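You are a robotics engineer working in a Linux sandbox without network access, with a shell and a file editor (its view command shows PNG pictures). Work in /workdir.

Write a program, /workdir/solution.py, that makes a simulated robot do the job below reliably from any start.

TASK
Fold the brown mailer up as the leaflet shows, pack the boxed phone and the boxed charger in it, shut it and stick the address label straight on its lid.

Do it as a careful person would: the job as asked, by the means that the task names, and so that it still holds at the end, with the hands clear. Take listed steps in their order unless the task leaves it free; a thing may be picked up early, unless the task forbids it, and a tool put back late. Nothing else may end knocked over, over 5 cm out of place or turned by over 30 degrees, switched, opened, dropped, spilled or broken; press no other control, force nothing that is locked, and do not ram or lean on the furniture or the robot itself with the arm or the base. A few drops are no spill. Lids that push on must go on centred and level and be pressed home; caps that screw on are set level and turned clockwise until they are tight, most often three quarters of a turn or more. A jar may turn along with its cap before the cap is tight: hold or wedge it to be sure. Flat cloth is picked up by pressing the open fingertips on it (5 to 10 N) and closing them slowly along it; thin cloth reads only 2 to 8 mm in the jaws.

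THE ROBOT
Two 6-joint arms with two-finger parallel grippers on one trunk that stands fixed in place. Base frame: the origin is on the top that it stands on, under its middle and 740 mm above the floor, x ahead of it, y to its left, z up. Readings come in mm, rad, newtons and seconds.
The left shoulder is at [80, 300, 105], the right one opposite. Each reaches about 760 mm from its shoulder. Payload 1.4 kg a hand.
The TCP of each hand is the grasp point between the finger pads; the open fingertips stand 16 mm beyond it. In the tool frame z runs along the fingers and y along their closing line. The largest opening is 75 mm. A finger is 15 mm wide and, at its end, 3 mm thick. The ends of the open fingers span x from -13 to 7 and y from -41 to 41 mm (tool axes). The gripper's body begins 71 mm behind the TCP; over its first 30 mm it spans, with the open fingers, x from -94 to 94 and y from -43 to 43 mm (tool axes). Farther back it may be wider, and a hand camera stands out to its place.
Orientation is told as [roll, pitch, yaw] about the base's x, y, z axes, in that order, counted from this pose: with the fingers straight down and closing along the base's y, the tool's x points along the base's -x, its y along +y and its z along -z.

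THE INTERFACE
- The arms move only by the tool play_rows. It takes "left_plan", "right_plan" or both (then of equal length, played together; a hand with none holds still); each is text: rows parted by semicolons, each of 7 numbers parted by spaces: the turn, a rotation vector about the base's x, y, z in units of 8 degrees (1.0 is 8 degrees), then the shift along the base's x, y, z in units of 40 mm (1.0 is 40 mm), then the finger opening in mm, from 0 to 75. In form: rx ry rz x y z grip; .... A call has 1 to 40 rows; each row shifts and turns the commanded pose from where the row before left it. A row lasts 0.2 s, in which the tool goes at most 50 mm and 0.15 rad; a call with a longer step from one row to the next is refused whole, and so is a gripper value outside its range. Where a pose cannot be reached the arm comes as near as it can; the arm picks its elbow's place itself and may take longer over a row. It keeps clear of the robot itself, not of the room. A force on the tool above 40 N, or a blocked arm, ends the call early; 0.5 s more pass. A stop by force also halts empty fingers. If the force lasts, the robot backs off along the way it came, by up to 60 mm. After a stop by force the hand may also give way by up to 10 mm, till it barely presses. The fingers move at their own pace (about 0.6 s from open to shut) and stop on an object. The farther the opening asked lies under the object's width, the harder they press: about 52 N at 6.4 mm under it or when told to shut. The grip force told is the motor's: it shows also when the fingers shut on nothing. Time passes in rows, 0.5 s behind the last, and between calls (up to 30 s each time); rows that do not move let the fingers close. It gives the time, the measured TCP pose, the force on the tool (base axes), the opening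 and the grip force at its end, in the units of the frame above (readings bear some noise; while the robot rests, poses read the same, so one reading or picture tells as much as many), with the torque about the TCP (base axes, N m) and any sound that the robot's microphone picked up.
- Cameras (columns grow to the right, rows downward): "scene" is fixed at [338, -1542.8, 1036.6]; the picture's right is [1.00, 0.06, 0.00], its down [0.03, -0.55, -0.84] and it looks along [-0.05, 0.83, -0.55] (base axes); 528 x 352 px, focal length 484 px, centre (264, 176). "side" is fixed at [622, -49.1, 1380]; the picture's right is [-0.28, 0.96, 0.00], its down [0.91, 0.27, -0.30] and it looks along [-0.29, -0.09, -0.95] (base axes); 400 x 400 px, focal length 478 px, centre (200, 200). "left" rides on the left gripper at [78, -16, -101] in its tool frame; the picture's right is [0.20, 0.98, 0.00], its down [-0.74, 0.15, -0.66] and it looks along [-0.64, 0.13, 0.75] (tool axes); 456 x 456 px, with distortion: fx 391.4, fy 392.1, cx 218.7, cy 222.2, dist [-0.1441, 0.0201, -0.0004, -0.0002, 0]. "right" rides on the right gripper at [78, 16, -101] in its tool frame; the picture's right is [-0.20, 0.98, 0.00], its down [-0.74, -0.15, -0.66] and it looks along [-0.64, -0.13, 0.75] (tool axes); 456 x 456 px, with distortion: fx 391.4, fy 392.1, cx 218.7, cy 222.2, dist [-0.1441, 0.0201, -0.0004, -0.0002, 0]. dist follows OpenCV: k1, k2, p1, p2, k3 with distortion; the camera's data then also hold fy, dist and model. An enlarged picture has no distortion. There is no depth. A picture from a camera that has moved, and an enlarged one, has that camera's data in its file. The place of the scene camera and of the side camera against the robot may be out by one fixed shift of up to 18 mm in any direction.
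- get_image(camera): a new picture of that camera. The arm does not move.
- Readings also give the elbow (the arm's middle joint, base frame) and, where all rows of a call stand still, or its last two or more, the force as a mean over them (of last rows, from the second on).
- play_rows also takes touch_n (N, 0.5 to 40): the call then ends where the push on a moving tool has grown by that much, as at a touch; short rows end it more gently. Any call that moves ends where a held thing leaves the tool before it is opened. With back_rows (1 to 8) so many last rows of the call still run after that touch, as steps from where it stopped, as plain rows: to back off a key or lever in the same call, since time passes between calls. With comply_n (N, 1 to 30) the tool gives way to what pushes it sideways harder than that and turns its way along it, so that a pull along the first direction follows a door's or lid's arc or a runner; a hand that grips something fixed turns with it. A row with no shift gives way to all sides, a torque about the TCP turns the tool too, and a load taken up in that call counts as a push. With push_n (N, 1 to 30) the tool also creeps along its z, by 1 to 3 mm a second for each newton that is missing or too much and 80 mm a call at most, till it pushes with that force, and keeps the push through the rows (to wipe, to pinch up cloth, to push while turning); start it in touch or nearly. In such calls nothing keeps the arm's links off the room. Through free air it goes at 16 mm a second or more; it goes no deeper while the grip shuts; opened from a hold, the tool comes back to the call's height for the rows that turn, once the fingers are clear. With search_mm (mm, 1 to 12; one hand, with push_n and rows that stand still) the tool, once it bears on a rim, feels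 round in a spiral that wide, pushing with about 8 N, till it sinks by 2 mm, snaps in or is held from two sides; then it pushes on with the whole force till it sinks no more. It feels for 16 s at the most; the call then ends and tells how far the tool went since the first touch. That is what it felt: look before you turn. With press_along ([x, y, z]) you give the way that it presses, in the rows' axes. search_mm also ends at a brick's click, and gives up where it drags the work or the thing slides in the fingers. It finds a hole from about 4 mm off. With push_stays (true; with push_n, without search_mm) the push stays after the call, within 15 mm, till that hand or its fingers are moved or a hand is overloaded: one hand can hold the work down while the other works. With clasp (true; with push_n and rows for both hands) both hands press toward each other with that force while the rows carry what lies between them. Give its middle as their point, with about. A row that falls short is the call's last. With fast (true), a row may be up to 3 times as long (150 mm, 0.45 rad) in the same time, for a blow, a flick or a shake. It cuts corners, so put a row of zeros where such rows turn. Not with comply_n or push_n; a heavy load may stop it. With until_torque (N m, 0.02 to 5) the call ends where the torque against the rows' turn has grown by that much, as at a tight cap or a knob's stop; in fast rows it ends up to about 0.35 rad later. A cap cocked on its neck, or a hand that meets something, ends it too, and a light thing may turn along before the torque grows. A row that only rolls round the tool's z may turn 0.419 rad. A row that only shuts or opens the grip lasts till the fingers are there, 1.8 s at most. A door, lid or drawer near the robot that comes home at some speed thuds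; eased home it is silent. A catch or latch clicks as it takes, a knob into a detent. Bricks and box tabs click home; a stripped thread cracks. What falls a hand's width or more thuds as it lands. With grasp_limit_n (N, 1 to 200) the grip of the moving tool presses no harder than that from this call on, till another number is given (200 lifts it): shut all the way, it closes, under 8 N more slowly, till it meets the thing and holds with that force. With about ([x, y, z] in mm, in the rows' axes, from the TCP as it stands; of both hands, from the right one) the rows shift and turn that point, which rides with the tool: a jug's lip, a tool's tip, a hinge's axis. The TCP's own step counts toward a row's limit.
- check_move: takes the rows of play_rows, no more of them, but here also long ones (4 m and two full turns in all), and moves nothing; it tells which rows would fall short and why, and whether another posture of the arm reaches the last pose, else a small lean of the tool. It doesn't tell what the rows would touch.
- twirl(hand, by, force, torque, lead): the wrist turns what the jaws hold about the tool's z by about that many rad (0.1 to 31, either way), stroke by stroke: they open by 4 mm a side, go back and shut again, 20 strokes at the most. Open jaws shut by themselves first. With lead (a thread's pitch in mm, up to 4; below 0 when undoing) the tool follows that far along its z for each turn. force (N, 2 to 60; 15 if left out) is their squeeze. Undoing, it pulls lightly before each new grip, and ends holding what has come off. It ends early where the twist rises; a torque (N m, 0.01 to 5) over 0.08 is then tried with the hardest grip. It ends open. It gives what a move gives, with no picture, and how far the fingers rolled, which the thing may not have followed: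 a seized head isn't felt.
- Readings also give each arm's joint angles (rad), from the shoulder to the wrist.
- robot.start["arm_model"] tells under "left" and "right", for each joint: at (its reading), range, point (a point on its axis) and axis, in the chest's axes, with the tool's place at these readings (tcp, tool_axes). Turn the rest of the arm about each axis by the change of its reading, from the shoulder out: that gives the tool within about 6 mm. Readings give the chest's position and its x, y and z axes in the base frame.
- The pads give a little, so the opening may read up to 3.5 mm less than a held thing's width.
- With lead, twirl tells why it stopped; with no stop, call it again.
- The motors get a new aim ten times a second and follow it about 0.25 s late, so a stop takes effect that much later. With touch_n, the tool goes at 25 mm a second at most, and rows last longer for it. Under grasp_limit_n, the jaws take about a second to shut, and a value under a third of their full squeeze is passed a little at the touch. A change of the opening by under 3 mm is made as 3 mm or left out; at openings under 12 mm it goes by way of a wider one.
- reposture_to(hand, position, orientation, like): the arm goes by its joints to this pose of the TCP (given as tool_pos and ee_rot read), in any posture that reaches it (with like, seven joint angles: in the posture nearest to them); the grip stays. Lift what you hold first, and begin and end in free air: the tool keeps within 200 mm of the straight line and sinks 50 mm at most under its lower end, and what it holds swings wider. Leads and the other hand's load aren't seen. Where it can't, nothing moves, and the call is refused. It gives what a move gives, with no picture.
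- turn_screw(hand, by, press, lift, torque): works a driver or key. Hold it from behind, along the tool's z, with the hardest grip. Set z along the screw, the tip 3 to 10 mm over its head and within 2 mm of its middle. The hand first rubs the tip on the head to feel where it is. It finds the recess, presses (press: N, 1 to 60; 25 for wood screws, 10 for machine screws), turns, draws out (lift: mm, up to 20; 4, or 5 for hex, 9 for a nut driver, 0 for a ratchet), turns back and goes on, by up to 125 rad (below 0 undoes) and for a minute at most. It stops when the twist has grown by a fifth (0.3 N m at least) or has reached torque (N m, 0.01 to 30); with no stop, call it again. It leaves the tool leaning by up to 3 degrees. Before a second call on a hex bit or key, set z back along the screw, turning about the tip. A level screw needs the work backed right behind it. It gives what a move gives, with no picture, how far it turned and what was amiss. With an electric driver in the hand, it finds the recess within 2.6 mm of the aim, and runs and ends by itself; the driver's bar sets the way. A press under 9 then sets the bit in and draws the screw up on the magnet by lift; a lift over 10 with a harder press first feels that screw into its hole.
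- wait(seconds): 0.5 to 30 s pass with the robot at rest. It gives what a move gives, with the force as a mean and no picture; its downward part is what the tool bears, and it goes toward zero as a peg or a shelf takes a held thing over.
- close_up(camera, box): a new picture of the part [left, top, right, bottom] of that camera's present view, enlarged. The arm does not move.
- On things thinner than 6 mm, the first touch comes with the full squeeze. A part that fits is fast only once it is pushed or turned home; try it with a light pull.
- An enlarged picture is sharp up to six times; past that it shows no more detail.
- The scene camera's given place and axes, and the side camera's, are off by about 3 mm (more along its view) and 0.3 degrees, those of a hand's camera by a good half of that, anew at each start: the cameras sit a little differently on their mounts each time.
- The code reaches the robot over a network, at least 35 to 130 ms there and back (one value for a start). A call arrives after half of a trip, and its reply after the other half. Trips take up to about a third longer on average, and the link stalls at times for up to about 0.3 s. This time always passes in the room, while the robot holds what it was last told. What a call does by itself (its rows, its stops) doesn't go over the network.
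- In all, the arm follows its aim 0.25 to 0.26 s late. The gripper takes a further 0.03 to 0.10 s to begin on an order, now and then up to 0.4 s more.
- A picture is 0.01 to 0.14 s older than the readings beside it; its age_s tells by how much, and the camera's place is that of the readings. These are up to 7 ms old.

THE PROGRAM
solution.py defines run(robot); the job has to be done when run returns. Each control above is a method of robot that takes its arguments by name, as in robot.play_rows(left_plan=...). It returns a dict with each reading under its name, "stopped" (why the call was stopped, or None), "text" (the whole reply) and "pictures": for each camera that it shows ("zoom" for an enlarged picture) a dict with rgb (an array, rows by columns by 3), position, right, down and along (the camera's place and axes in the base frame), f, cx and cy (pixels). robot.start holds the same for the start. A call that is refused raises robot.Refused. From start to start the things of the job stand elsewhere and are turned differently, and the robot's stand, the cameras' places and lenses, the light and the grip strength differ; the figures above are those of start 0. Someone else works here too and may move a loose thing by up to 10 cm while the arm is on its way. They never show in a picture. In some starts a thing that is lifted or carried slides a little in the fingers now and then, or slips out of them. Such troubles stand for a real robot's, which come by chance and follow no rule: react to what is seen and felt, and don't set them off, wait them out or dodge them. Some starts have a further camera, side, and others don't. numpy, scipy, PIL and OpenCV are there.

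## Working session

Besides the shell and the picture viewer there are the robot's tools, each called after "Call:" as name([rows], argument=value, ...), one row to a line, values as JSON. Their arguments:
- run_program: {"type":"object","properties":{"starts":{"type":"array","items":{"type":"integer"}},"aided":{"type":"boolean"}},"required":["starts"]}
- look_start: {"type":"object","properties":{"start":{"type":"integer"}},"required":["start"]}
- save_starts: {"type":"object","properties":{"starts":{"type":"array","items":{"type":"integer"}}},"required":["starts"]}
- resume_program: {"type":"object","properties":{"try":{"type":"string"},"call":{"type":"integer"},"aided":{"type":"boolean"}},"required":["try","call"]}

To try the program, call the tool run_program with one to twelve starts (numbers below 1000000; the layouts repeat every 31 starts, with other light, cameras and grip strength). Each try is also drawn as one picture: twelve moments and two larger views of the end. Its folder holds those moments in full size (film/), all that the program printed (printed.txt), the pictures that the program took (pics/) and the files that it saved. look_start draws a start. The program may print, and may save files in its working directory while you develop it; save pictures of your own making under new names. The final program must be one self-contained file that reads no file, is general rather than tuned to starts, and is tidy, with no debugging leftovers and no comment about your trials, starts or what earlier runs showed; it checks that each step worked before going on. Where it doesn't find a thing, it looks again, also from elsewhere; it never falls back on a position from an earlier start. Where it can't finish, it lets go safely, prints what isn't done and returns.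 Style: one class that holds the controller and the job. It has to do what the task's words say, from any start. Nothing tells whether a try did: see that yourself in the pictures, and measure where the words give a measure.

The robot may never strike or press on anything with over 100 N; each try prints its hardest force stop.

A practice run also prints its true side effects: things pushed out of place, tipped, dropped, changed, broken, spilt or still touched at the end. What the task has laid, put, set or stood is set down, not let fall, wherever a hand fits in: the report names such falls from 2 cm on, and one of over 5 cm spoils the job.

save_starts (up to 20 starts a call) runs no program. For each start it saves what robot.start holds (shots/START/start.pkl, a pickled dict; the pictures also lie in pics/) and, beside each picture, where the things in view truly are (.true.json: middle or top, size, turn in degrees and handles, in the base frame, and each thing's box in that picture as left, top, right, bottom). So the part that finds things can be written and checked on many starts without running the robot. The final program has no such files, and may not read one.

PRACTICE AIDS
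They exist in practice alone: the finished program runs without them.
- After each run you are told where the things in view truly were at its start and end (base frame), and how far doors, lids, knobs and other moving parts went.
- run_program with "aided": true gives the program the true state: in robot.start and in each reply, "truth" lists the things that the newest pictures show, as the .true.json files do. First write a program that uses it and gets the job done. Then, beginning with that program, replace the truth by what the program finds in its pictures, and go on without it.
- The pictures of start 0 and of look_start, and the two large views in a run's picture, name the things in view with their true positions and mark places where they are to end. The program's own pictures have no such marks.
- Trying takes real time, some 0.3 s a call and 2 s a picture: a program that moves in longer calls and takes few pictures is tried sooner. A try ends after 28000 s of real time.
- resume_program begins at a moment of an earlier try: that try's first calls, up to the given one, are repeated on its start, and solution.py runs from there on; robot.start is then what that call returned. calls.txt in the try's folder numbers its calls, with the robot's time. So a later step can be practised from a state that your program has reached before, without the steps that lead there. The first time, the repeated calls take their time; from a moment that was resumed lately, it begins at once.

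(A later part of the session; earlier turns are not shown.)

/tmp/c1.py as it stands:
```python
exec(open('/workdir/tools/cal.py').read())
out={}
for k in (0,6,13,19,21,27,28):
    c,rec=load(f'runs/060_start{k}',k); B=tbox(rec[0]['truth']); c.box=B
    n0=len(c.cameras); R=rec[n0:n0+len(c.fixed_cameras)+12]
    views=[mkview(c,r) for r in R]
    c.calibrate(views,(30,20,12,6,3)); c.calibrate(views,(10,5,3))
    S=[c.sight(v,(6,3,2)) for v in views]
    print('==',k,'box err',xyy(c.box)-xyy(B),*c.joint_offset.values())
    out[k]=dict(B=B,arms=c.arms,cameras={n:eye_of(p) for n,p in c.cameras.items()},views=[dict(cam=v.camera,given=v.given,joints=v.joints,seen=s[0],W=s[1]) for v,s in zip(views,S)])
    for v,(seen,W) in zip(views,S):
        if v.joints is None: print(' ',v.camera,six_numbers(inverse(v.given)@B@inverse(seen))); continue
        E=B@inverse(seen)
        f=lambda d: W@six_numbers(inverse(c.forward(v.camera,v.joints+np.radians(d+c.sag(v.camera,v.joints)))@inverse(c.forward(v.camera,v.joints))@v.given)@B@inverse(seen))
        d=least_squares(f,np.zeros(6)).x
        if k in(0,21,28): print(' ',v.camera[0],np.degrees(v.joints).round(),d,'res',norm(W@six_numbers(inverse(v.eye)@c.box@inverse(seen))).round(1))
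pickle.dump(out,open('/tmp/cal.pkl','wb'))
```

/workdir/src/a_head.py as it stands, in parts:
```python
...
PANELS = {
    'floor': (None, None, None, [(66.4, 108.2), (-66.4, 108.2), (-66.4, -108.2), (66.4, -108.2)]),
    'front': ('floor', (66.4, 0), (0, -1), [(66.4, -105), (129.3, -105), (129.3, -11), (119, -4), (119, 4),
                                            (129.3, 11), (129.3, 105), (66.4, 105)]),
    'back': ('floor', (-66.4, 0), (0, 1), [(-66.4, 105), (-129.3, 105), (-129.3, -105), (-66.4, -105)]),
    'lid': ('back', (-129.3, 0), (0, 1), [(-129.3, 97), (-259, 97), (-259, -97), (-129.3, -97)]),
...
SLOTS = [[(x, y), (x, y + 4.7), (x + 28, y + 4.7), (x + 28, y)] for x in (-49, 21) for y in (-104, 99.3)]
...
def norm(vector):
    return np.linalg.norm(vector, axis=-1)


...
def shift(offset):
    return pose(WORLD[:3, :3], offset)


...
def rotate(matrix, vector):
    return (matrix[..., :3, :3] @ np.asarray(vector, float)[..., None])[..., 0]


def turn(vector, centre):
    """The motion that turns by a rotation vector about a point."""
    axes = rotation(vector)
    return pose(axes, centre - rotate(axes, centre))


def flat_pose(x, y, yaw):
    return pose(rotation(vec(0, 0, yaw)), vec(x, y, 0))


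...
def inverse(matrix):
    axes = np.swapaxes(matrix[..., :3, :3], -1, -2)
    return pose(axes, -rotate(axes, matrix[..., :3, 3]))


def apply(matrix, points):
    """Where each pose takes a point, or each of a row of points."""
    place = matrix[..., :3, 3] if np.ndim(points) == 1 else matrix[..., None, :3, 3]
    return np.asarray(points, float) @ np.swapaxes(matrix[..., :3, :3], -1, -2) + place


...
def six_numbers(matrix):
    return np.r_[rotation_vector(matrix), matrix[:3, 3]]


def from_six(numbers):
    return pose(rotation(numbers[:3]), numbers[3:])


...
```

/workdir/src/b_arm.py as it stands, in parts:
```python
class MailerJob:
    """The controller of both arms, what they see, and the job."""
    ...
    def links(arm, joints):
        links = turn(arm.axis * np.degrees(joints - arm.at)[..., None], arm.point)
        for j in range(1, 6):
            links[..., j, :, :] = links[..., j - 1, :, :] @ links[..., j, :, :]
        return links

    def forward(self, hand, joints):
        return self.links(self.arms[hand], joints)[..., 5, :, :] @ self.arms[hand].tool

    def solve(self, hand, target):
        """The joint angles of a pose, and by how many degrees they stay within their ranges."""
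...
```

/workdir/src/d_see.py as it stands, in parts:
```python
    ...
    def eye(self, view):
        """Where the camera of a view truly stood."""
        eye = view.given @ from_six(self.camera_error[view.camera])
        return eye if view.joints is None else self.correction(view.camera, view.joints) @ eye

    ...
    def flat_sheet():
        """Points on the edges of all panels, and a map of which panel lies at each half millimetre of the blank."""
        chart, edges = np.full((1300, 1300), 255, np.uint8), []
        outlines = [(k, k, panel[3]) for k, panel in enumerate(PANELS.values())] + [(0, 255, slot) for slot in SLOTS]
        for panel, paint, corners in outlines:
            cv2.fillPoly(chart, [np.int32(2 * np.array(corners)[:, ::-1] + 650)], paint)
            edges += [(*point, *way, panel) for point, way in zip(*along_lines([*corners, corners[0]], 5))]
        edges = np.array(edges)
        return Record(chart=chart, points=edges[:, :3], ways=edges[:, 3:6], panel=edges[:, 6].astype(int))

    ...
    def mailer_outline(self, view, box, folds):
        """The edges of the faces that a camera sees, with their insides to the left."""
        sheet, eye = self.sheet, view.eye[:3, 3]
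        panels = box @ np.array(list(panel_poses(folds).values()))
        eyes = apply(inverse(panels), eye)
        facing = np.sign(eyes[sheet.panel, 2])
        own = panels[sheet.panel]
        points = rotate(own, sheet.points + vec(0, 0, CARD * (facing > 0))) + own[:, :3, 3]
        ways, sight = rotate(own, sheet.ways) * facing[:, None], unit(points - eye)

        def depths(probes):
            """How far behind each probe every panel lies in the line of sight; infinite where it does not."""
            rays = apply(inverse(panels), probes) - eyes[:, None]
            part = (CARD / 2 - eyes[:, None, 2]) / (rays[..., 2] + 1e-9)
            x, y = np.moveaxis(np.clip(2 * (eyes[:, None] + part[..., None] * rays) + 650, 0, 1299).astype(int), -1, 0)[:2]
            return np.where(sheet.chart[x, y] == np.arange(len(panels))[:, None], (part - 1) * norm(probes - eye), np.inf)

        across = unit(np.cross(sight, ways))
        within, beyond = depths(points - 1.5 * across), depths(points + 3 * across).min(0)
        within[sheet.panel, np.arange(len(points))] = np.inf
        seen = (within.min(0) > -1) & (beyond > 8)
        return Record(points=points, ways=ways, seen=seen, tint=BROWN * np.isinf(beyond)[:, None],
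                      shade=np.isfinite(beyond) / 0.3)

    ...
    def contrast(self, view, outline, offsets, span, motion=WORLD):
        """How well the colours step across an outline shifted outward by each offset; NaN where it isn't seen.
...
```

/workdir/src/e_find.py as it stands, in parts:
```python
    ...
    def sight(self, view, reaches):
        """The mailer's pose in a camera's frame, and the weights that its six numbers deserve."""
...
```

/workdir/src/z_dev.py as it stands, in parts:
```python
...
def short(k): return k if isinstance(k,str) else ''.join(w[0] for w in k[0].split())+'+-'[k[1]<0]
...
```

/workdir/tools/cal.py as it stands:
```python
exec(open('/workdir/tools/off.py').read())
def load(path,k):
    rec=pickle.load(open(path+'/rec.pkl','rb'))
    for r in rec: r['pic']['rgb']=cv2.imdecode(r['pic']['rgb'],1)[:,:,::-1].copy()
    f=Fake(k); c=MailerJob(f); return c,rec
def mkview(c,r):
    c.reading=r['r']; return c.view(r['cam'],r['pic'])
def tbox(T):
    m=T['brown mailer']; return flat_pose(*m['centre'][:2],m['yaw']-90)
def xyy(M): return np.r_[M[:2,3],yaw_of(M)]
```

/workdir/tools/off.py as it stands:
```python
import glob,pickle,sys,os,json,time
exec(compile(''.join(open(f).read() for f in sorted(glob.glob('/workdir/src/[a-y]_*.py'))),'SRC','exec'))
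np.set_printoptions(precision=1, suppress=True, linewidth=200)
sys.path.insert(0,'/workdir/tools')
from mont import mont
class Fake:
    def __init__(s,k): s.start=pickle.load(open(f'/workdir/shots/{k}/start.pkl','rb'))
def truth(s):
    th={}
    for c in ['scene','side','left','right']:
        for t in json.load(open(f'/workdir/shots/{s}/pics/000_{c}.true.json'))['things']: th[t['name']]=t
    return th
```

```bash
cd /workdir && cat > /tmp/c3.py <<'E'
exec(open('/workdir/tools/cal.py').read())
D=pickle.load(open('/tmp/cal.pkl','rb'))
for k,d in D.items():
    c=MailerJob(Fake(k)); B=d['B']
    for h in HANDS:
        V=[v for v in d['views'] if v['cam']==h and v['W'].any()]
        def res(p,base):
            o=[]
            for v in V:
                E=shift(p[12:15]*base)@c.forward(h,v['joints']+np.radians(p[:6]+c.sag(h,v['joints'])))@inverse(c.forward(h,v['joints']))@v['given']@from_six(p[6:12])
                o.append(v['W']@six_numbers(inverse(E)@B@flat_pose(0,0,p[15])@inverse(v['seen'])))
            return np.r_[np.concatenate(o),p[:6]/2,p[6:9]/0.2,p[9:12]/1.7,p[12:15]/20,p[15]/0.3]
        a=least_squares(res,np.zeros(16),args=(0,)); b=least_squares(res,np.zeros(16),args=(1,))
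        print(k,h[0],len(V),'chi %.0f %.0f'%(2*a.cost,2*b.cost),a.x[:6],a.x[9:12],'|',b.x[:6],b.x[9:12],b.x[12:])
E
python3 /tmp/c3.py
```

```text
0 l 5 chi 60 53 [-0.5 -0.4 -1.  -0.2 -0.8  1.1] [ 1.1  0.8 -3.2] | [-0.9 -0.6  0.1 -1.  -0.8  1.1] [ 0.6  1.  -3.2] [-2.8 -1.7  4.4 -0. ]
0 r 6 chi 58 26 [ 0.2 -0.5 -1.1  0.   1.1 -3.2] [-0.6 -0.9  3.4] | [ 0.  -1.3  0.8 -0.8  1.3 -3.2] [-0.8  0.1  0.3] [2.9 5.3 2.3 0. ]
6 l 6 chi 87 19 [ 1.5 -1.9  1.3 -3.8  0.3  3.5] [-0.3  1.5 -5.4] | [ 0.3 -0.8 -0.4 -3.1 -0.   2.5] [0.1 0.1 1.5] [-9.   3.4  3.2  0. ]
6 r 6 chi 83 30 [-1.2 -0.  -1.7  2.3  0.2  1.7] [-0.1 -0.3  4.3] | [-0.9 -1.3  0.3  1.6  0.3  1.9] [ 0.4  2.2 -0.2] [4.9 6.4 0.3 0. ]
13 l 6 chi 46 34 [ 0.6 -0.2 -1.1 -0.   1.8 -1.3] [ 0.5 -0.9  4.8] | [-0.  -0.7 -0.1 -0.5  1.8 -1.4] [ 0.5 -0.2  3.4] [-1.9 -4.6  1.9 -0. ]
13 r 5 chi 33 25 [-0.  -1.2 -0.3 -0.8 -0.6  2.2] [0.6 1.  1.5] | [-0.6 -1.4  0.7 -1.6 -0.5  2.3] [0.8 1.2 0.8] [-3.   2.7  3.4  0. ]
19 l 6 chi 92 63 [-0.2 -0.6 -0.8 -0.1 -1.  -1.3] [0.9 1.4 3.5] | [-0.6 -1.3  0.2 -0.3 -1.  -1.3] [ 1.   3.1 -0.9] [-2.  -7.2 -2.1 -0. ]
19 r 6 chi 22 19 [ 0.1 -0.5 -0.8 -0.4  0.3 -1. ] [-0.3 -1.3  1.9] | [-0.1 -0.8 -0.3 -0.7  0.3 -1.1] [-0.2 -0.9  0.7] [0.3 1.9 0.4 0. ]
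21 l 6 chi 216 75 [ 1.5 -1.5  0.4 -3.2  0.2  2.8] [ 1.3  1.8 -3.3] | [-0.6 -0.9  1.7 -5.2  0.2  2.4] [ 1.  -1.8  3.4] [-14.4   2.2  13.1  -0. ]
21 r 6 chi 48 46 [ 0.2 -1.2  0.  -1.2 -0.5  2.1] [ 2.3  2.2 -0.5] | [ 0.  -1.2 -0.4 -0.9 -0.5  2.1] [ 2.2  2.  -0.2] [-1.4  0.3 -1.6  0. ]
27 l 4 chi 39 37 [-0.1 -1.  -0.2 -1.2 -1.1  0.6] [1.3 2.7 1. ] | [-0.5 -1.  -0.6 -0.7 -1.1  0.5] [1.7 3.  0.3] [-3.7 -1.9 -2.7 -0. ]
27 r 6 chi 47 17 [ 0.4 -0.9  0.5 -2.3 -0.6 -3.6] [ 0.2  3.9 -2.8] | [-0.8 -0.7 -0.3 -1.8 -1.  -4.3] [-0.5  1.8  1.3] [-4.6  2.4  1.   0. ]
28 l 4 chi 23 20 [-0.2 -0.6 -1.4  0.6  0.3  1.7] [-0.2  2.   2.1] | [-0.7 -0.9 -1.4  1.   0.3  1.6] [-0.3  2.1  0.8] [-3.9 -4.  -2.6 -0. ]
28 r 6 chi 188 28 [-0.7 -0.8  1.  -3.  -1.9 -0.5] [ 0.1  2.4 -7.4] | [-0.5  0.1 -0.6 -2.1 -1.8 -0.6] [-0.3 -0.1  1.9] [-7.3 -2.   5.1  0. ]
```

```bash
cd /workdir && cat > /tmp/c3.py <<'E'
exec(open('/workdir/tools/cal.py').read())
D=pickle.load(open('/tmp/cal.pkl','rb'))
opts={'none':[], 'shift':[12,13,14],'shift+tilt':[12,13,14,16,17],'tilt':[16,17],'shift+sag':[12,13,14,18],'shift+scale':[12,13,14,19],'shift+gain':[12,13,14,*range(20,26)],'shift+focal':[12,13,14,26]}
sig=np.r_[[2]*6,[.2]*3,[1.7]*3,[5]*3,.3,.5,.5,.5,.01,[.01]*6,.01]
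for name,idx in opts.items():
  tot=[];X=[]
  for k,d in D.items():
    c=MailerJob(Fake(k)); B=d['B']
    for h in HANDS:
        V=[v for v in d['views'] if v['cam']==h and v['W'].any()]; use=[*range(12),15,*idx]; foot=c.arms[h].foot
        def res(x):
            p=np.zeros(len(sig)); p[use]=x*sig[use]; o=[]
            for v in V:
                q=v['joints']
                E=shift(p[12:15])@turn(vec(p[16],p[17],0),foot)@c.forward(h,q+(q-c.arms[h].at)*p[20:26]+np.radians(p[:6]+(1+p[18])*c.sag(h,q)))@inverse(c.forward(h,q))@v['given']@from_six(p[6:12])
                S=v['seen'].copy(); S[:3,3]*=1+p[19]; S[2,3]*=1+p[26]
                o.append(v['W']@six_numbers(inverse(E)@B@flat_pose(0,0,p[15])@inverse(S)))
            return np.r_[np.concatenate(o),x]
        a=least_squares(res,np.zeros(len(use))); tot.append(round(2*a.cost)); X.append(a.x[13:])
  print(name,sum(tot),tot,np.mean(X,0).round(2),np.std(X,0).round(2))
E
python3 /tmp/c3.py
```

```text
none 1042 [60, 58, 87, 83, 46, 33, 92, 22, 216, 48, 39, 47, 23, 188] [] []
shift 521 [54, 27, 22, 32, 35, 26, 65, 20, 87, 46, 37, 18, 21, 31] [-0.6  0.1  0.3] [0.9 0.7 0.6]
shift+tilt 390 [36, 20, 19, 29, 27, 22, 31, 11, 72, 42, 20, 17, 16, 28] [-0.3  0.2  0.4  0.1 -1. ] [0.9 0.5 0.7 0.6 0.5]
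tilt 828 [45, 41, 78, 68, 35, 27, 45, 14, 174, 43, 22, 46, 16, 174] [-0.1 -1.1] [0.8 0.6]
shift+sag 466 [44, 23, 21, 20, 32, 16, 62, 19, 86, 41, 36, 18, 18, 30] [-0.6  0.1  0.2 -0.6] [0.8 0.6 0.7 0.7]
shift+scale 508 [48, 27, 22, 32, 35, 25, 64, 19, 87, 46, 37, 18, 20, 28] [-0.6  0.   0.3 -0. ] [0.9 0.7 0.6 0.5]
shift+gain 354 [26, 20, 20, 20, 27, 18, 41, 16, 70, 25, 25, 16, 9, 21] [-0.6  0.   0.3  0.1 -0.4  0.1  0.1  0.  -0. ] [0.8 0.5 0.6 0.3 0.8 0.5 0.4 0.5 0.1]
shift+focal 504 [49, 27, 22, 32, 33, 25, 65, 19, 86, 43, 37, 18, 20, 28] [-0.6  0.1  0.4  0.3] [0.9 0.7 0.6 0.5]
```

```bash
cd /workdir && python3 - <<'E'
s=open('src/d_see.py').read()
old=s[s.index("        facing = np.sign(eyes[sheet.panel, 2])"):s.index("        ways, sight = rotate(own")]
new='''        facing = np.sign(eyes[sheet.panel, 2])
        own = panels[sheet.panel]
        rim_seen = np.cross(eyes[sheet.panel] - sheet.points, sheet.ways)[:, 2] > 0
        points = rotate(own, sheet.points + vec(0, 0, CARD * ((facing > 0) != rim_seen*SIL))+GROW*np.cross(sheet.ways,(0,0,1))) + own[:, :3, 3]
'''
open('src/d_see.py','w').write(s.replace(old,new))
E
cat > /tmp/c4.py <<'E'
exec(open('/workdir/tools/cal.py').read())
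D=pickle.load(open('/tmp/cal.pkl','rb'))
sig=np.r_[[2]*6,[.2]*3,[1.7]*3,[5]*3,.3,.5,.5]
SIL,GROW=0,0
L={}
for k in D:
    c,rec=load(f'runs/060_start{k}',k); n0=len(c.cameras); c.box=D[k]['B']; views=[mkview(c,r) for r in rec[n0:n0+14]]
    for v,w in zip(views,D[k]['views']): v.eye=c.box@inverse(w['seen'])
    L[k]=c,views
for SIL,GROW in((0,0),(1,0),(1,.5),(0,.7),(0,1.4)):
  tot=[];X=[];Z=[]
  for k,(c,views) in L.items():
    B=c.box; S=[c.sight(v,(6,3,2)) for v in views]
    Z.append([(inverse(v.given)@B@inverse(s[0]))[2,3] for v,s in zip(views[:2],S)])
    for h in HANDS:
        V=[(v,*s) for v,s in zip(views,S) if v.camera==h and s[1].any()]; foot=c.arms[h].foot
        def res(x):
            p=x*sig; o=[]
            for v,seen,W in V:
                q=v.joints
                E=shift(p[12:15])@turn(vec(p[16],p[17],0),foot)@c.forward(h,q+np.radians(p[:6]+c.sag(h,q)))@inverse(c.forward(h,q))@v.given@from_six(p[6:12])
                o.append(W@six_numbers(inverse(E)@B@flat_pose(0,0,p[15])@inverse(seen)))
            return np.r_[np.concatenate(o),x]
        a=least_squares(res,np.zeros(len(sig))); tot.append(round(2*a.cost)); X.append(a.x*sig)
  print(SIL,GROW,sum(tot),tot,'along',np.mean(Z,0),'\n   ',np.mean(X,0),'\n   ',np.std(X,0))
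E
python3 /tmp/c4.py
```

```text
0 0 420 [39, 20, 20, 31, 29, 23, 36, 12, 79, 44, 21, 19, 17, 30] along [10.5 11.3] 
    [-0.2 -0.8  0.1 -1.3 -0.4  0.5 -0.   0.  -0.   0.4  0.8  1.  -1.4  0.9  2.3 -0.   0.  -0.5] 
    [0.3 0.4 0.7 1.5 1.  2.2 0.1 0.1 0.1 0.8 1.1 1.4 4.5 2.6 3.3 0.1 0.3 0.2]
1 0 413 [34, 17, 17, 29, 30, 18, 28, 14, 77, 49, 25, 15, 30, 30] along [10.1  8.5] 
    [-0.2 -0.7  0.1 -1.4 -0.4  0.5 -0.1  0.  -0.   0.4  0.4  0.5 -1.5  1.1  0.9 -0.  -0.  -0.6] 
    [0.3 0.5 0.6 1.5 1.  2.2 0.1 0.1 0.1 0.9 1.1 1.4 4.6 2.4 2.9 0.1 0.2 0.2]
1 0.5 423 [34, 15, 20, 29, 30, 19, 28, 15, 82, 48, 29, 17, 29, 28] along [6.9 5.3] 
    [-0.2 -0.6  0.  -1.4 -0.4  0.6 -0.1  0.  -0.   0.3  0.3  0.1 -1.6  1.2  1.3 -0.  -0.  -0.6] 
    [0.3 0.6 0.7 1.4 1.  2.2 0.1 0.1 0.1 0.8 1.2 1.4 4.8 2.3 2.8 0.1 0.2 0.3]
0 0.7 395 [42, 18, 19, 28, 20, 18, 34, 12, 78, 47, 23, 15, 15, 26] along [6.4 7.2] 
    [-0.2 -0.7 -0.  -1.3 -0.4  0.5 -0.   0.  -0.   0.3  0.7  0.4 -1.4  1.   2.5 -0.   0.  -0.6] 
    [0.3 0.4 0.7 1.5 0.9 2.2 0.1 0.1 0.1 0.8 1.1 1.2 4.8 2.5 3.1 0.1 0.3 0.3]
0 1.4 436 [44, 21, 21, 30, 22, 22, 32, 17, 82, 53, 30, 18, 19, 25] along [1.5 3. ] 
    [-0.3 -0.6 -0.1 -1.4 -0.4  0.6  0.  -0.  -0.   0.2  0.5 -0.  -1.6  1.3  2.9 -0.  -0.  -0.6] 
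    [0.4 0.5 0.9 1.5 0.9 2.2 0.1 0.1 0.1 0.8 1.4 1.3 5.  2.6 3.3 0.1 0.3 0.3]
```

```bash
cd /workdir && python3 - <<'E'
s=open('src/d_see.py').read()
old=s[s.index("        rim_seen = "):s.index("        ways, sight = rotate(own")]
new='''        points = rotate(own, sheet.points + np.cross(sheet.ways, WORLD[2, :3]) + vec(0, 0, CARD * (facing > 0))) + own[:, :3, 3]
'''
open('src/d_see.py','w').write(s.replace(old,new))
E
python3 /tmp/c1.py >/dev/null; cat > /tmp/c5.py <<'E'
exec(open('/workdir/tools/cal.py').read())
D=pickle.load(open('/tmp/cal.pkl','rb'))
# joints6, cam6, yaw, base3, tilt2, links 5x3, sag6
sig=np.r_[[.5,1,1,2,2,2],[.2]*3,[1.7]*3,.3,[4]*3,.5,.5,[2]*15,[.5]*6]
b=[13,14,15]; t=[16,17]; l=list(range(18,33)); sg=list(range(34,38))
opts={'none':[], 'base':b,'links':l,'base+links':b+l,'base+tilt':b+t,'base+sag':b+sg,'base+tilt+sag':b+t+sg,'all':b+t+l+sg}
for name,idx in opts.items():
  ev=[];X=[];cv_=[]
  for k,d in D.items():
    c=MailerJob(Fake(k)); B=d['B']
    for h in HANDS:
        V=[v for v in d['views'] if v['cam']==h and v['W'].any()]; use=[*range(13),*idx]; foot=c.arms[h].foot
        def raw(x):
            p=np.zeros(len(sig)); p[use]=x*sig[use]; o=[]
            for v in V:
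                q=v['joints']; Ls=c.links(c.arms[h],q)
                E=shift(p[13:16]+rotate(Ls[:5],p[18:33].reshape(5,3)).sum(0))@turn(vec(p[16],p[17],0),foot)@c.forward(h,q+np.radians(p[:6]+(1+p[33:39])*c.sag(h,q)))@inverse(c.forward(h,q))@v['given']@from_six(p[6:12])
                o.append(six_numbers(inverse(E)@B@flat_pose(0,0,p[12])@inverse(v['seen'])))
            return np.array(o)
        r0=raw(np.zeros(len(use))); J=np.stack([(raw(e*.1)-r0)*10 for e in np.eye(len(use))],-1); W=np.array([v['W'] for v in V])
        A=(W@J); y=-(W@r0[...,None])[...,0]
        def sol(m):
            a=A[m].reshape(-1,len(use)); H=a.T@a+np.eye(len(use)); x=np.linalg.solve(H,a.T@y[m].ravel()); return x,((a@x-y[m].ravel())**2).sum()+x@x+np.linalg.slogdet(H)[1]
        x,e=sol(np.ones(len(V),bool)); ev.append(e); X.append((x*sig[use])[13:])
        for i in range(len(V)):
            x,_=sol(np.arange(len(V))!=i); m=from_six(r0[i]+J[i]@x); p=V[i]['seen'][:3,3]; cv_.append(rotate(inverse(V[i]['seen']),apply(m,p)-p))
  print(name,round(sum(ev)),'cv',np.sqrt(np.mean(np.square(cv_),0)),np.median(norm(np.array(cv_))).round(1),'\n   ',np.mean(X,0),'\n   ',np.std(X,0))
E
python3 /tmp/c5.py
```

```text
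none 1746 cv [2.9 2.8 2.7] 3.9 
    [] 
    []
base 1267 cv [2.  2.  2.2] 2.9 
    [-2.5  0.7  2.2] 
    [4.4 2.9 2.7]
links 1489 cv [2.6 2.8 2.4] 3.6 
    [ 0.2 -0.1  1.  -0.9 -0.1 -0.5  0.4 -0.1 -0.   0.2 -0.1 -0.4  0.2 -0.6  1.5] 
    [2.1 0.4 1.6 1.2 0.4 2.4 1.  0.4 0.5 0.8 0.4 0.6 0.8 1.5 2.7]
base+links 1248 cv [1.8 2.  2.2] 2.5 
    [-1.9  0.9  1.8  0.7  0.   0.4 -0.4  0.   0.3  0.5  0.   0.   0.2  0.  -0.2  0.2 -0.5  0.2] 
    [4.3 2.5 2.4 1.3 0.3 0.6 0.5 0.3 1.1 0.7 0.3 0.5 0.5 0.3 0.4 0.5 1.4 1.2]
base+tilt 1144 cv [1.8 1.8 1.9] 2.3 
    [-1.1  1.   2.6 -0.  -0.6] 
    [4.7 2.5 2.7 0.2 0.3]
base+sag 1177 cv [1.8 1.9 2.1] 2.8 
    [-2.8  0.6  2.1 -0.4 -0.  -0.1  0. ] 
    [4.  2.4 1.9 0.4 0.2 0.4 0.3]
base+tilt+sag 1081 cv [1.7 1.6 1.6] 2.3 
    [-1.4  0.9  2.  -0.  -0.6 -0.3 -0.1 -0.2  0.1] 
    [4.3 2.4 1.9 0.2 0.3 0.3 0.1 0.3 0.2]
all 1141 cv [1.8 1.8 1.7] 2.5 
    [-1.4  0.8  1.4 -0.  -0.6  0.2  0.1  0.3 -0.   0.1 -0.1  0.2  0.1  0.1  0.2  0.1 -0.1  0.2 -0.2  0.1 -0.3 -0.1 -0.2  0. ] 
    [4.2 2.4 1.6 0.2 0.3 0.6 0.2 0.4 0.4 0.2 0.7 0.5 0.2 0.3 0.3 0.2 0.3 0.3 0.6 0.9 0.3 0.1 0.3 0.2]
```

```bash
cd /workdir && cat > /tmp/c6.py <<'E'
exec(open('/workdir/tools/cal.py').read())
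D=pickle.load(open('/tmp/cal.pkl','rb')); L={}
for k in D:
    c,rec=load(f'runs/060_start{k}',k); n0=len(c.cameras); c.box=D[k]['B']; views=[mkview(c,r) for r in rec[n0:n0+14]]
    for v,w in zip(views,D[k]['views']): v.eye=c.box@inverse(w['seen'])
    L[k]=c,[v for v,w in zip(views,D[k]['views']) if w['W'].any() and v.joints is not None]
sheet=c.sheet; P0=sheet.points.copy(); out=np.cross(sheet.ways,(0,0,1)); corr=np.zeros(len(P0))
seg=np.r_[0,np.cumsum((norm(np.diff(sheet.ways,axis=0))>1e-6)|(np.diff(sheet.panel)!=0))]
for it in range(6):
    S=[[] for _ in range(seg.max()+1)]; Z=[]
    for k,(c,views) in L.items():
        c.sheet=sheet
        for v in views:
            seen,W=c.sight(v,(4,2)); v.eye=c.box@inverse(seen)
            off=np.linspace(-4,4,33); st=c.contrast(v,c.mailer_outline(v,c.box,{}),off,1.5)[0]
            ok=np.isfinite(st).all(1)&(np.nan_to_num(st).max(1)>.5); w=np.maximum(0,st-.7*st.max(1,keepdims=True))
            for i in np.flatnonzero(ok): S[seg[i]].append((w[i]@off)/w[i].sum())
    m=np.array([np.median(s) if len(s)>10 else 0 for s in S]); corr+=1.3*m[seg]; sheet.points=P0+out*corr[:,None]
names=list(PANELS)
for j in range(seg.max()+1):
    i=np.flatnonzero(seg==j)
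    if len(S[j])>40: print(short(names[sheet.panel[i[0]]]) if 0 else names[sheet.panel[i[0]]],P0[i].mean(0)[:2].round(),out[i[0],:2].round(1),len(S[j]),'%.1f'%(1+corr[i[0]]),end=' | ')
E
python3 /tmp/c6.py
```

```text
floor [  -0. -108.] [ 0. -1.] 41 -5.9 | front [129. -58.] [1. 0.] 601 1.0 | front [124.  -8.] [0.6 0.8] 65 0.0 | front [119.   0.] [1. 0.] 66 1.0 | front [124.   8.] [ 0.6 -0.8] 66 -0.0 | front [129.  58.] [1. 0.] 581 1.0 | flap [-316.    0.] [-1.  0.] 93 0.9 | flap [-277.  -92.] [ 0. -1.] 60 0.4 | ('front ear', 1) [126. 123.] [1.  0.1] 187 1.2 | ('front ear', 1) [118. 154.] [0.9 0.5] 172 1.3 | ('front ear', 1) [ 90. 167.] [0. 1.] 271 1.2 | ('back ear', 1) [-90. 167.] [0. 1.] 273 1.0 | ('back ear', 1) [-118.  154.] [-0.9  0.5] 215 0.7 | ('back ear', 1) [-126.  123.] [-1.   0.1] 281 0.7 | ('wing', 1) [-136.  110.] [0.9 0.4] 84 0.8 | ('wing', 1) [-142.  119.] [0.8 0.6] 75 0.5 | ('wing', 1) [-152.  128.] [0.6 0.8] 101 0.8 | ('wing', 1) [-172.  142.] [0.5 0.9] 202 1.1 | ('wing', 1) [-210.  151.] [0. 1.] 199 1.0 | ('wing', 1) [-242.  124.] [-0.9  0.3] 154 1.2 | ('outer', 1) [ 68. 140.] [1. 0.] 47 0.9 | ('outer', 1) [  0. 171.] [0. 1.] 63 1.9 | ('outer', 1) [ -0. 108.] [ 0. -1.] 278 4.3 | ('inner', 1) [ 62. 208.] [1. 0.] 388 0.9 | ('inner', 1) [ 54. 238.] [0. 1.] 90 1.6 | ('inner', 1) [ 35. 242.] [0. 1.] 129 1.2 | ('inner', 1) [ -0. 238.] [0. 1.] 302 1.5 | ('inner', 1) [-35. 242.] [0. 1.] 123 1.1 | ('inner', 1) [-54. 238.] [0. 1.] 81 1.7 | ('inner', 1) [-62. 208.] [-1.  0.] 373 0.5 | ('front ear', -1) [  90. -167.] [ 0. -1.] 285 1.0 | ('front ear', -1) [ 118. -154.] [ 0.9 -0.5] 219 1.3 | ('front ear', -1) [ 126. -123.] [ 1.  -0.1] 255 1.1 | ('back ear', -1) [-126. -123.] [-1.  -0.1] 208 0.5 | ('back ear', -1) [-118. -154.] [-0.9 -0.5] 143 0.6 | ('back ear', -1)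 [ -90. -167.] [ 0. -1.] 227 0.8 | ('wing', -1) [-242. -124.] [-0.9 -0.3] 119 1.2 | ('wing', -1) [-210. -151.] [ 0. -1.] 139 0.6 | ('wing', -1) [-172. -142.] [ 0.5 -0.9] 143 0.9 | ('wing', -1) [-152. -128.] [ 0.6 -0.8] 79 0.7 | ('wing', -1) [-142. -119.] [ 0.8 -0.6] 58 0.6 | ('wing', -1) [-136. -110.] [ 0.9 -0.4] 62 0.8 | ('outer', -1) [  -0. -171.] [ 0. -1.] 64 1.7 | ('outer', -1) [  68. -140.] [1. 0.] 42 0.5 | ('outer', -1) [   0. -108.] [0. 1.] 194 4.2 | ('inner', -1) [ -62. -208.] [-1. -0.] 298 0.3 | ('inner', -1) [ -54. -238.] [ 0. -1.] 65 1.2 | ('inner', -1) [ -35. -242.] [ 0. -1.] 94 0.8 | ('inner', -1) [   0. -238.] [ 0. -1.] 204 1.3 | ('inner', -1) [  35. -242.] [ 0. -1.] 105 0.9 | ('inner', -1) [  54. -238.] [ 0. -1.] 87 1.4 | ('inner', -1) [  62. -208.] [ 1. -0.] 437 0.7 | floor [-35. -99.] [ 0. -1.] 136 0.6 | floor [ -35. -104.] [0. 1.] 138 0.1 | floor [-35. 104.] [ 0. -1.] 178 0.1 | floor [-35.  99.] [0. 1.] 155 0.5 | floor [ 35. -99.] [ 0. -1.] 108 0.7 | floor [  35. -104.] [0. 1.] 85 -0.0 | floor [ 35. 104.] [ 0. -1.] 124 0.1 | floor [35. 99.] [0. 1.] 108 0.5 | 
```

```bash
cd /workdir && python3 - <<'E'
s=open('src/d_see.py').read()
s=s.replace('''        outlines = [(k, k, panel[3]) for k, panel in enumerate(PANELS.values())] + [(0, 255, slot) for slot in SLOTS]
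        for panel, paint, corners in outlines:
            cv2.fillPoly(chart, [np.int32(2 * np.array(corners)[:, ::-1] + 650)], paint)
''','''        for panel, (*_, corners) in enumerate(PANELS.values()):
            cv2.fillPoly(chart, [np.int32(2 * np.array(corners)[:, ::-1] + 650)], panel)
''')
open('src/d_see.py','w').write(s)
s=open('src/a_head.py').read()
i=s.index('SLOTS = '); s=s[:i]+s[s.index('\n',i)+1:]
open('src/a_head.py','w').write(s)
E
python3 /tmp/c1.py | grep '==\|side\|scene'; sed -i "s/^opts=.*/opts={'base':b,'base+tilt':b+t,'base+sag':b+sg,'base+tilt+sag':b+t+sg}/" /tmp/c5.py; python3 /tmp/c5.py
```

```text
== 0 box err [ 0.  -2.6 -0.2] [-0.3 -0.7 -1.2  0.  -0.7  1.5] [-0.2 -0.6 -0.9 -0.   1.1 -3.2]
  side [ 0.  -0.1  0.4 -7.3 -1.8  7. ]
  scene [-0.1 -0.   0.2 -4.5  7.1  1.8]
== 6 box err [ 4.6 -6.9 -0.7] [ 1.5 -0.6 -1.1 -2.6  0.1  3.1] [-2.  -1.1 -0.1  1.7  0.4  1.3]
  side [-0.1 -0.1  0.1 10.9  1.8  2.3]
  scene [-0.3  0.1  0.1  3.4 -7.3  8.6]
== 13 box err [2.8 1.1 0.1] [ 0.2 -0.1 -1.1 -0.2  1.8 -1.1] [-0.4 -0.8 -0.9 -0.7 -0.6  2.4]
  side [-0.1  0.2  0.2  5.9  6.9  0.1]
  scene [-0.3 -0.3  0.3 -6.  -5.   9.8]
== 19 box err [ 0.2  2.2 -0.1] [-0.3 -1.1 -0.1 -0.4 -1.  -1.1] [ 0.3 -0.  -1.6 -0.1  0.3 -0.5]
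  side [ 0.1 -0.   0.1 -7.1  1.8  7.3]
  scene [-0.3  0.  -0.  -7.8  1.3  0.3]
== 21 box err [ 8.5 -2.6 -1. ] [ 0.3 -0.6 -1.1 -2.7  0.1  2.2] [-1.2 -1.1 -0.3 -1.1 -0.6  1.8]
  side [-0.1 -0.1 -0.5 -3.4 -3.6  5.9]
  scene [ 0.1 -0.5 -0.6 12.5 -1.2  5.2]
== 27 box err [ 5.6 -1.5  0.3] [-0.5 -0.6 -0.8 -0.9 -1.1  0.8] [-0.7 -0.  -1.5 -1.1 -1.1 -4.3]
  side [ -0.2   0.2   0.5 -11.    3.9   2.4]
  scene [  0.1   0.7   0.1 -23.1   1.1   1.1]
== 28 box err [ 7.6  0.5 -0.1] [-0.9 -0.4 -1.8  0.8  0.2  1.3] [-0.7  0.2 -1.8 -1.1 -1.8 -0.7]
  side [-0.  -0.1 -0.4 -1.  -8.1  1.5]
  scene [-0.2 -0.3 -0.4  6.7 -6.4  7.4]
base 1269 cv [2.  2.2 2. ] 2.9 
    [-2.5  0.5  2.1] 
    [4.4 2.8 2.7]
base+tilt 1140 cv [1.7 1.9 1.9] 2.6 
    [-1.2  1.   2.6  0.  -0.6] 
    [4.6 2.4 2.5 0.3 0.3]
base+sag 1175 cv [1.8 2.  1.9] 2.8 
    [-2.8  0.6  2.1 -0.4 -0.  -0.1  0.1] 
    [4.  2.3 1.9 0.3 0.2 0.4 0.3]
base+tilt+sag 1079 cv [1.6 1.7 1.6] 2.3 
    [-1.4  0.9  2.   0.  -0.6 -0.3 -0.1 -0.3  0.1] 
    [4.2 2.4 1.8 0.2 0.3 0.3 0.1 0.3 0.2]
```

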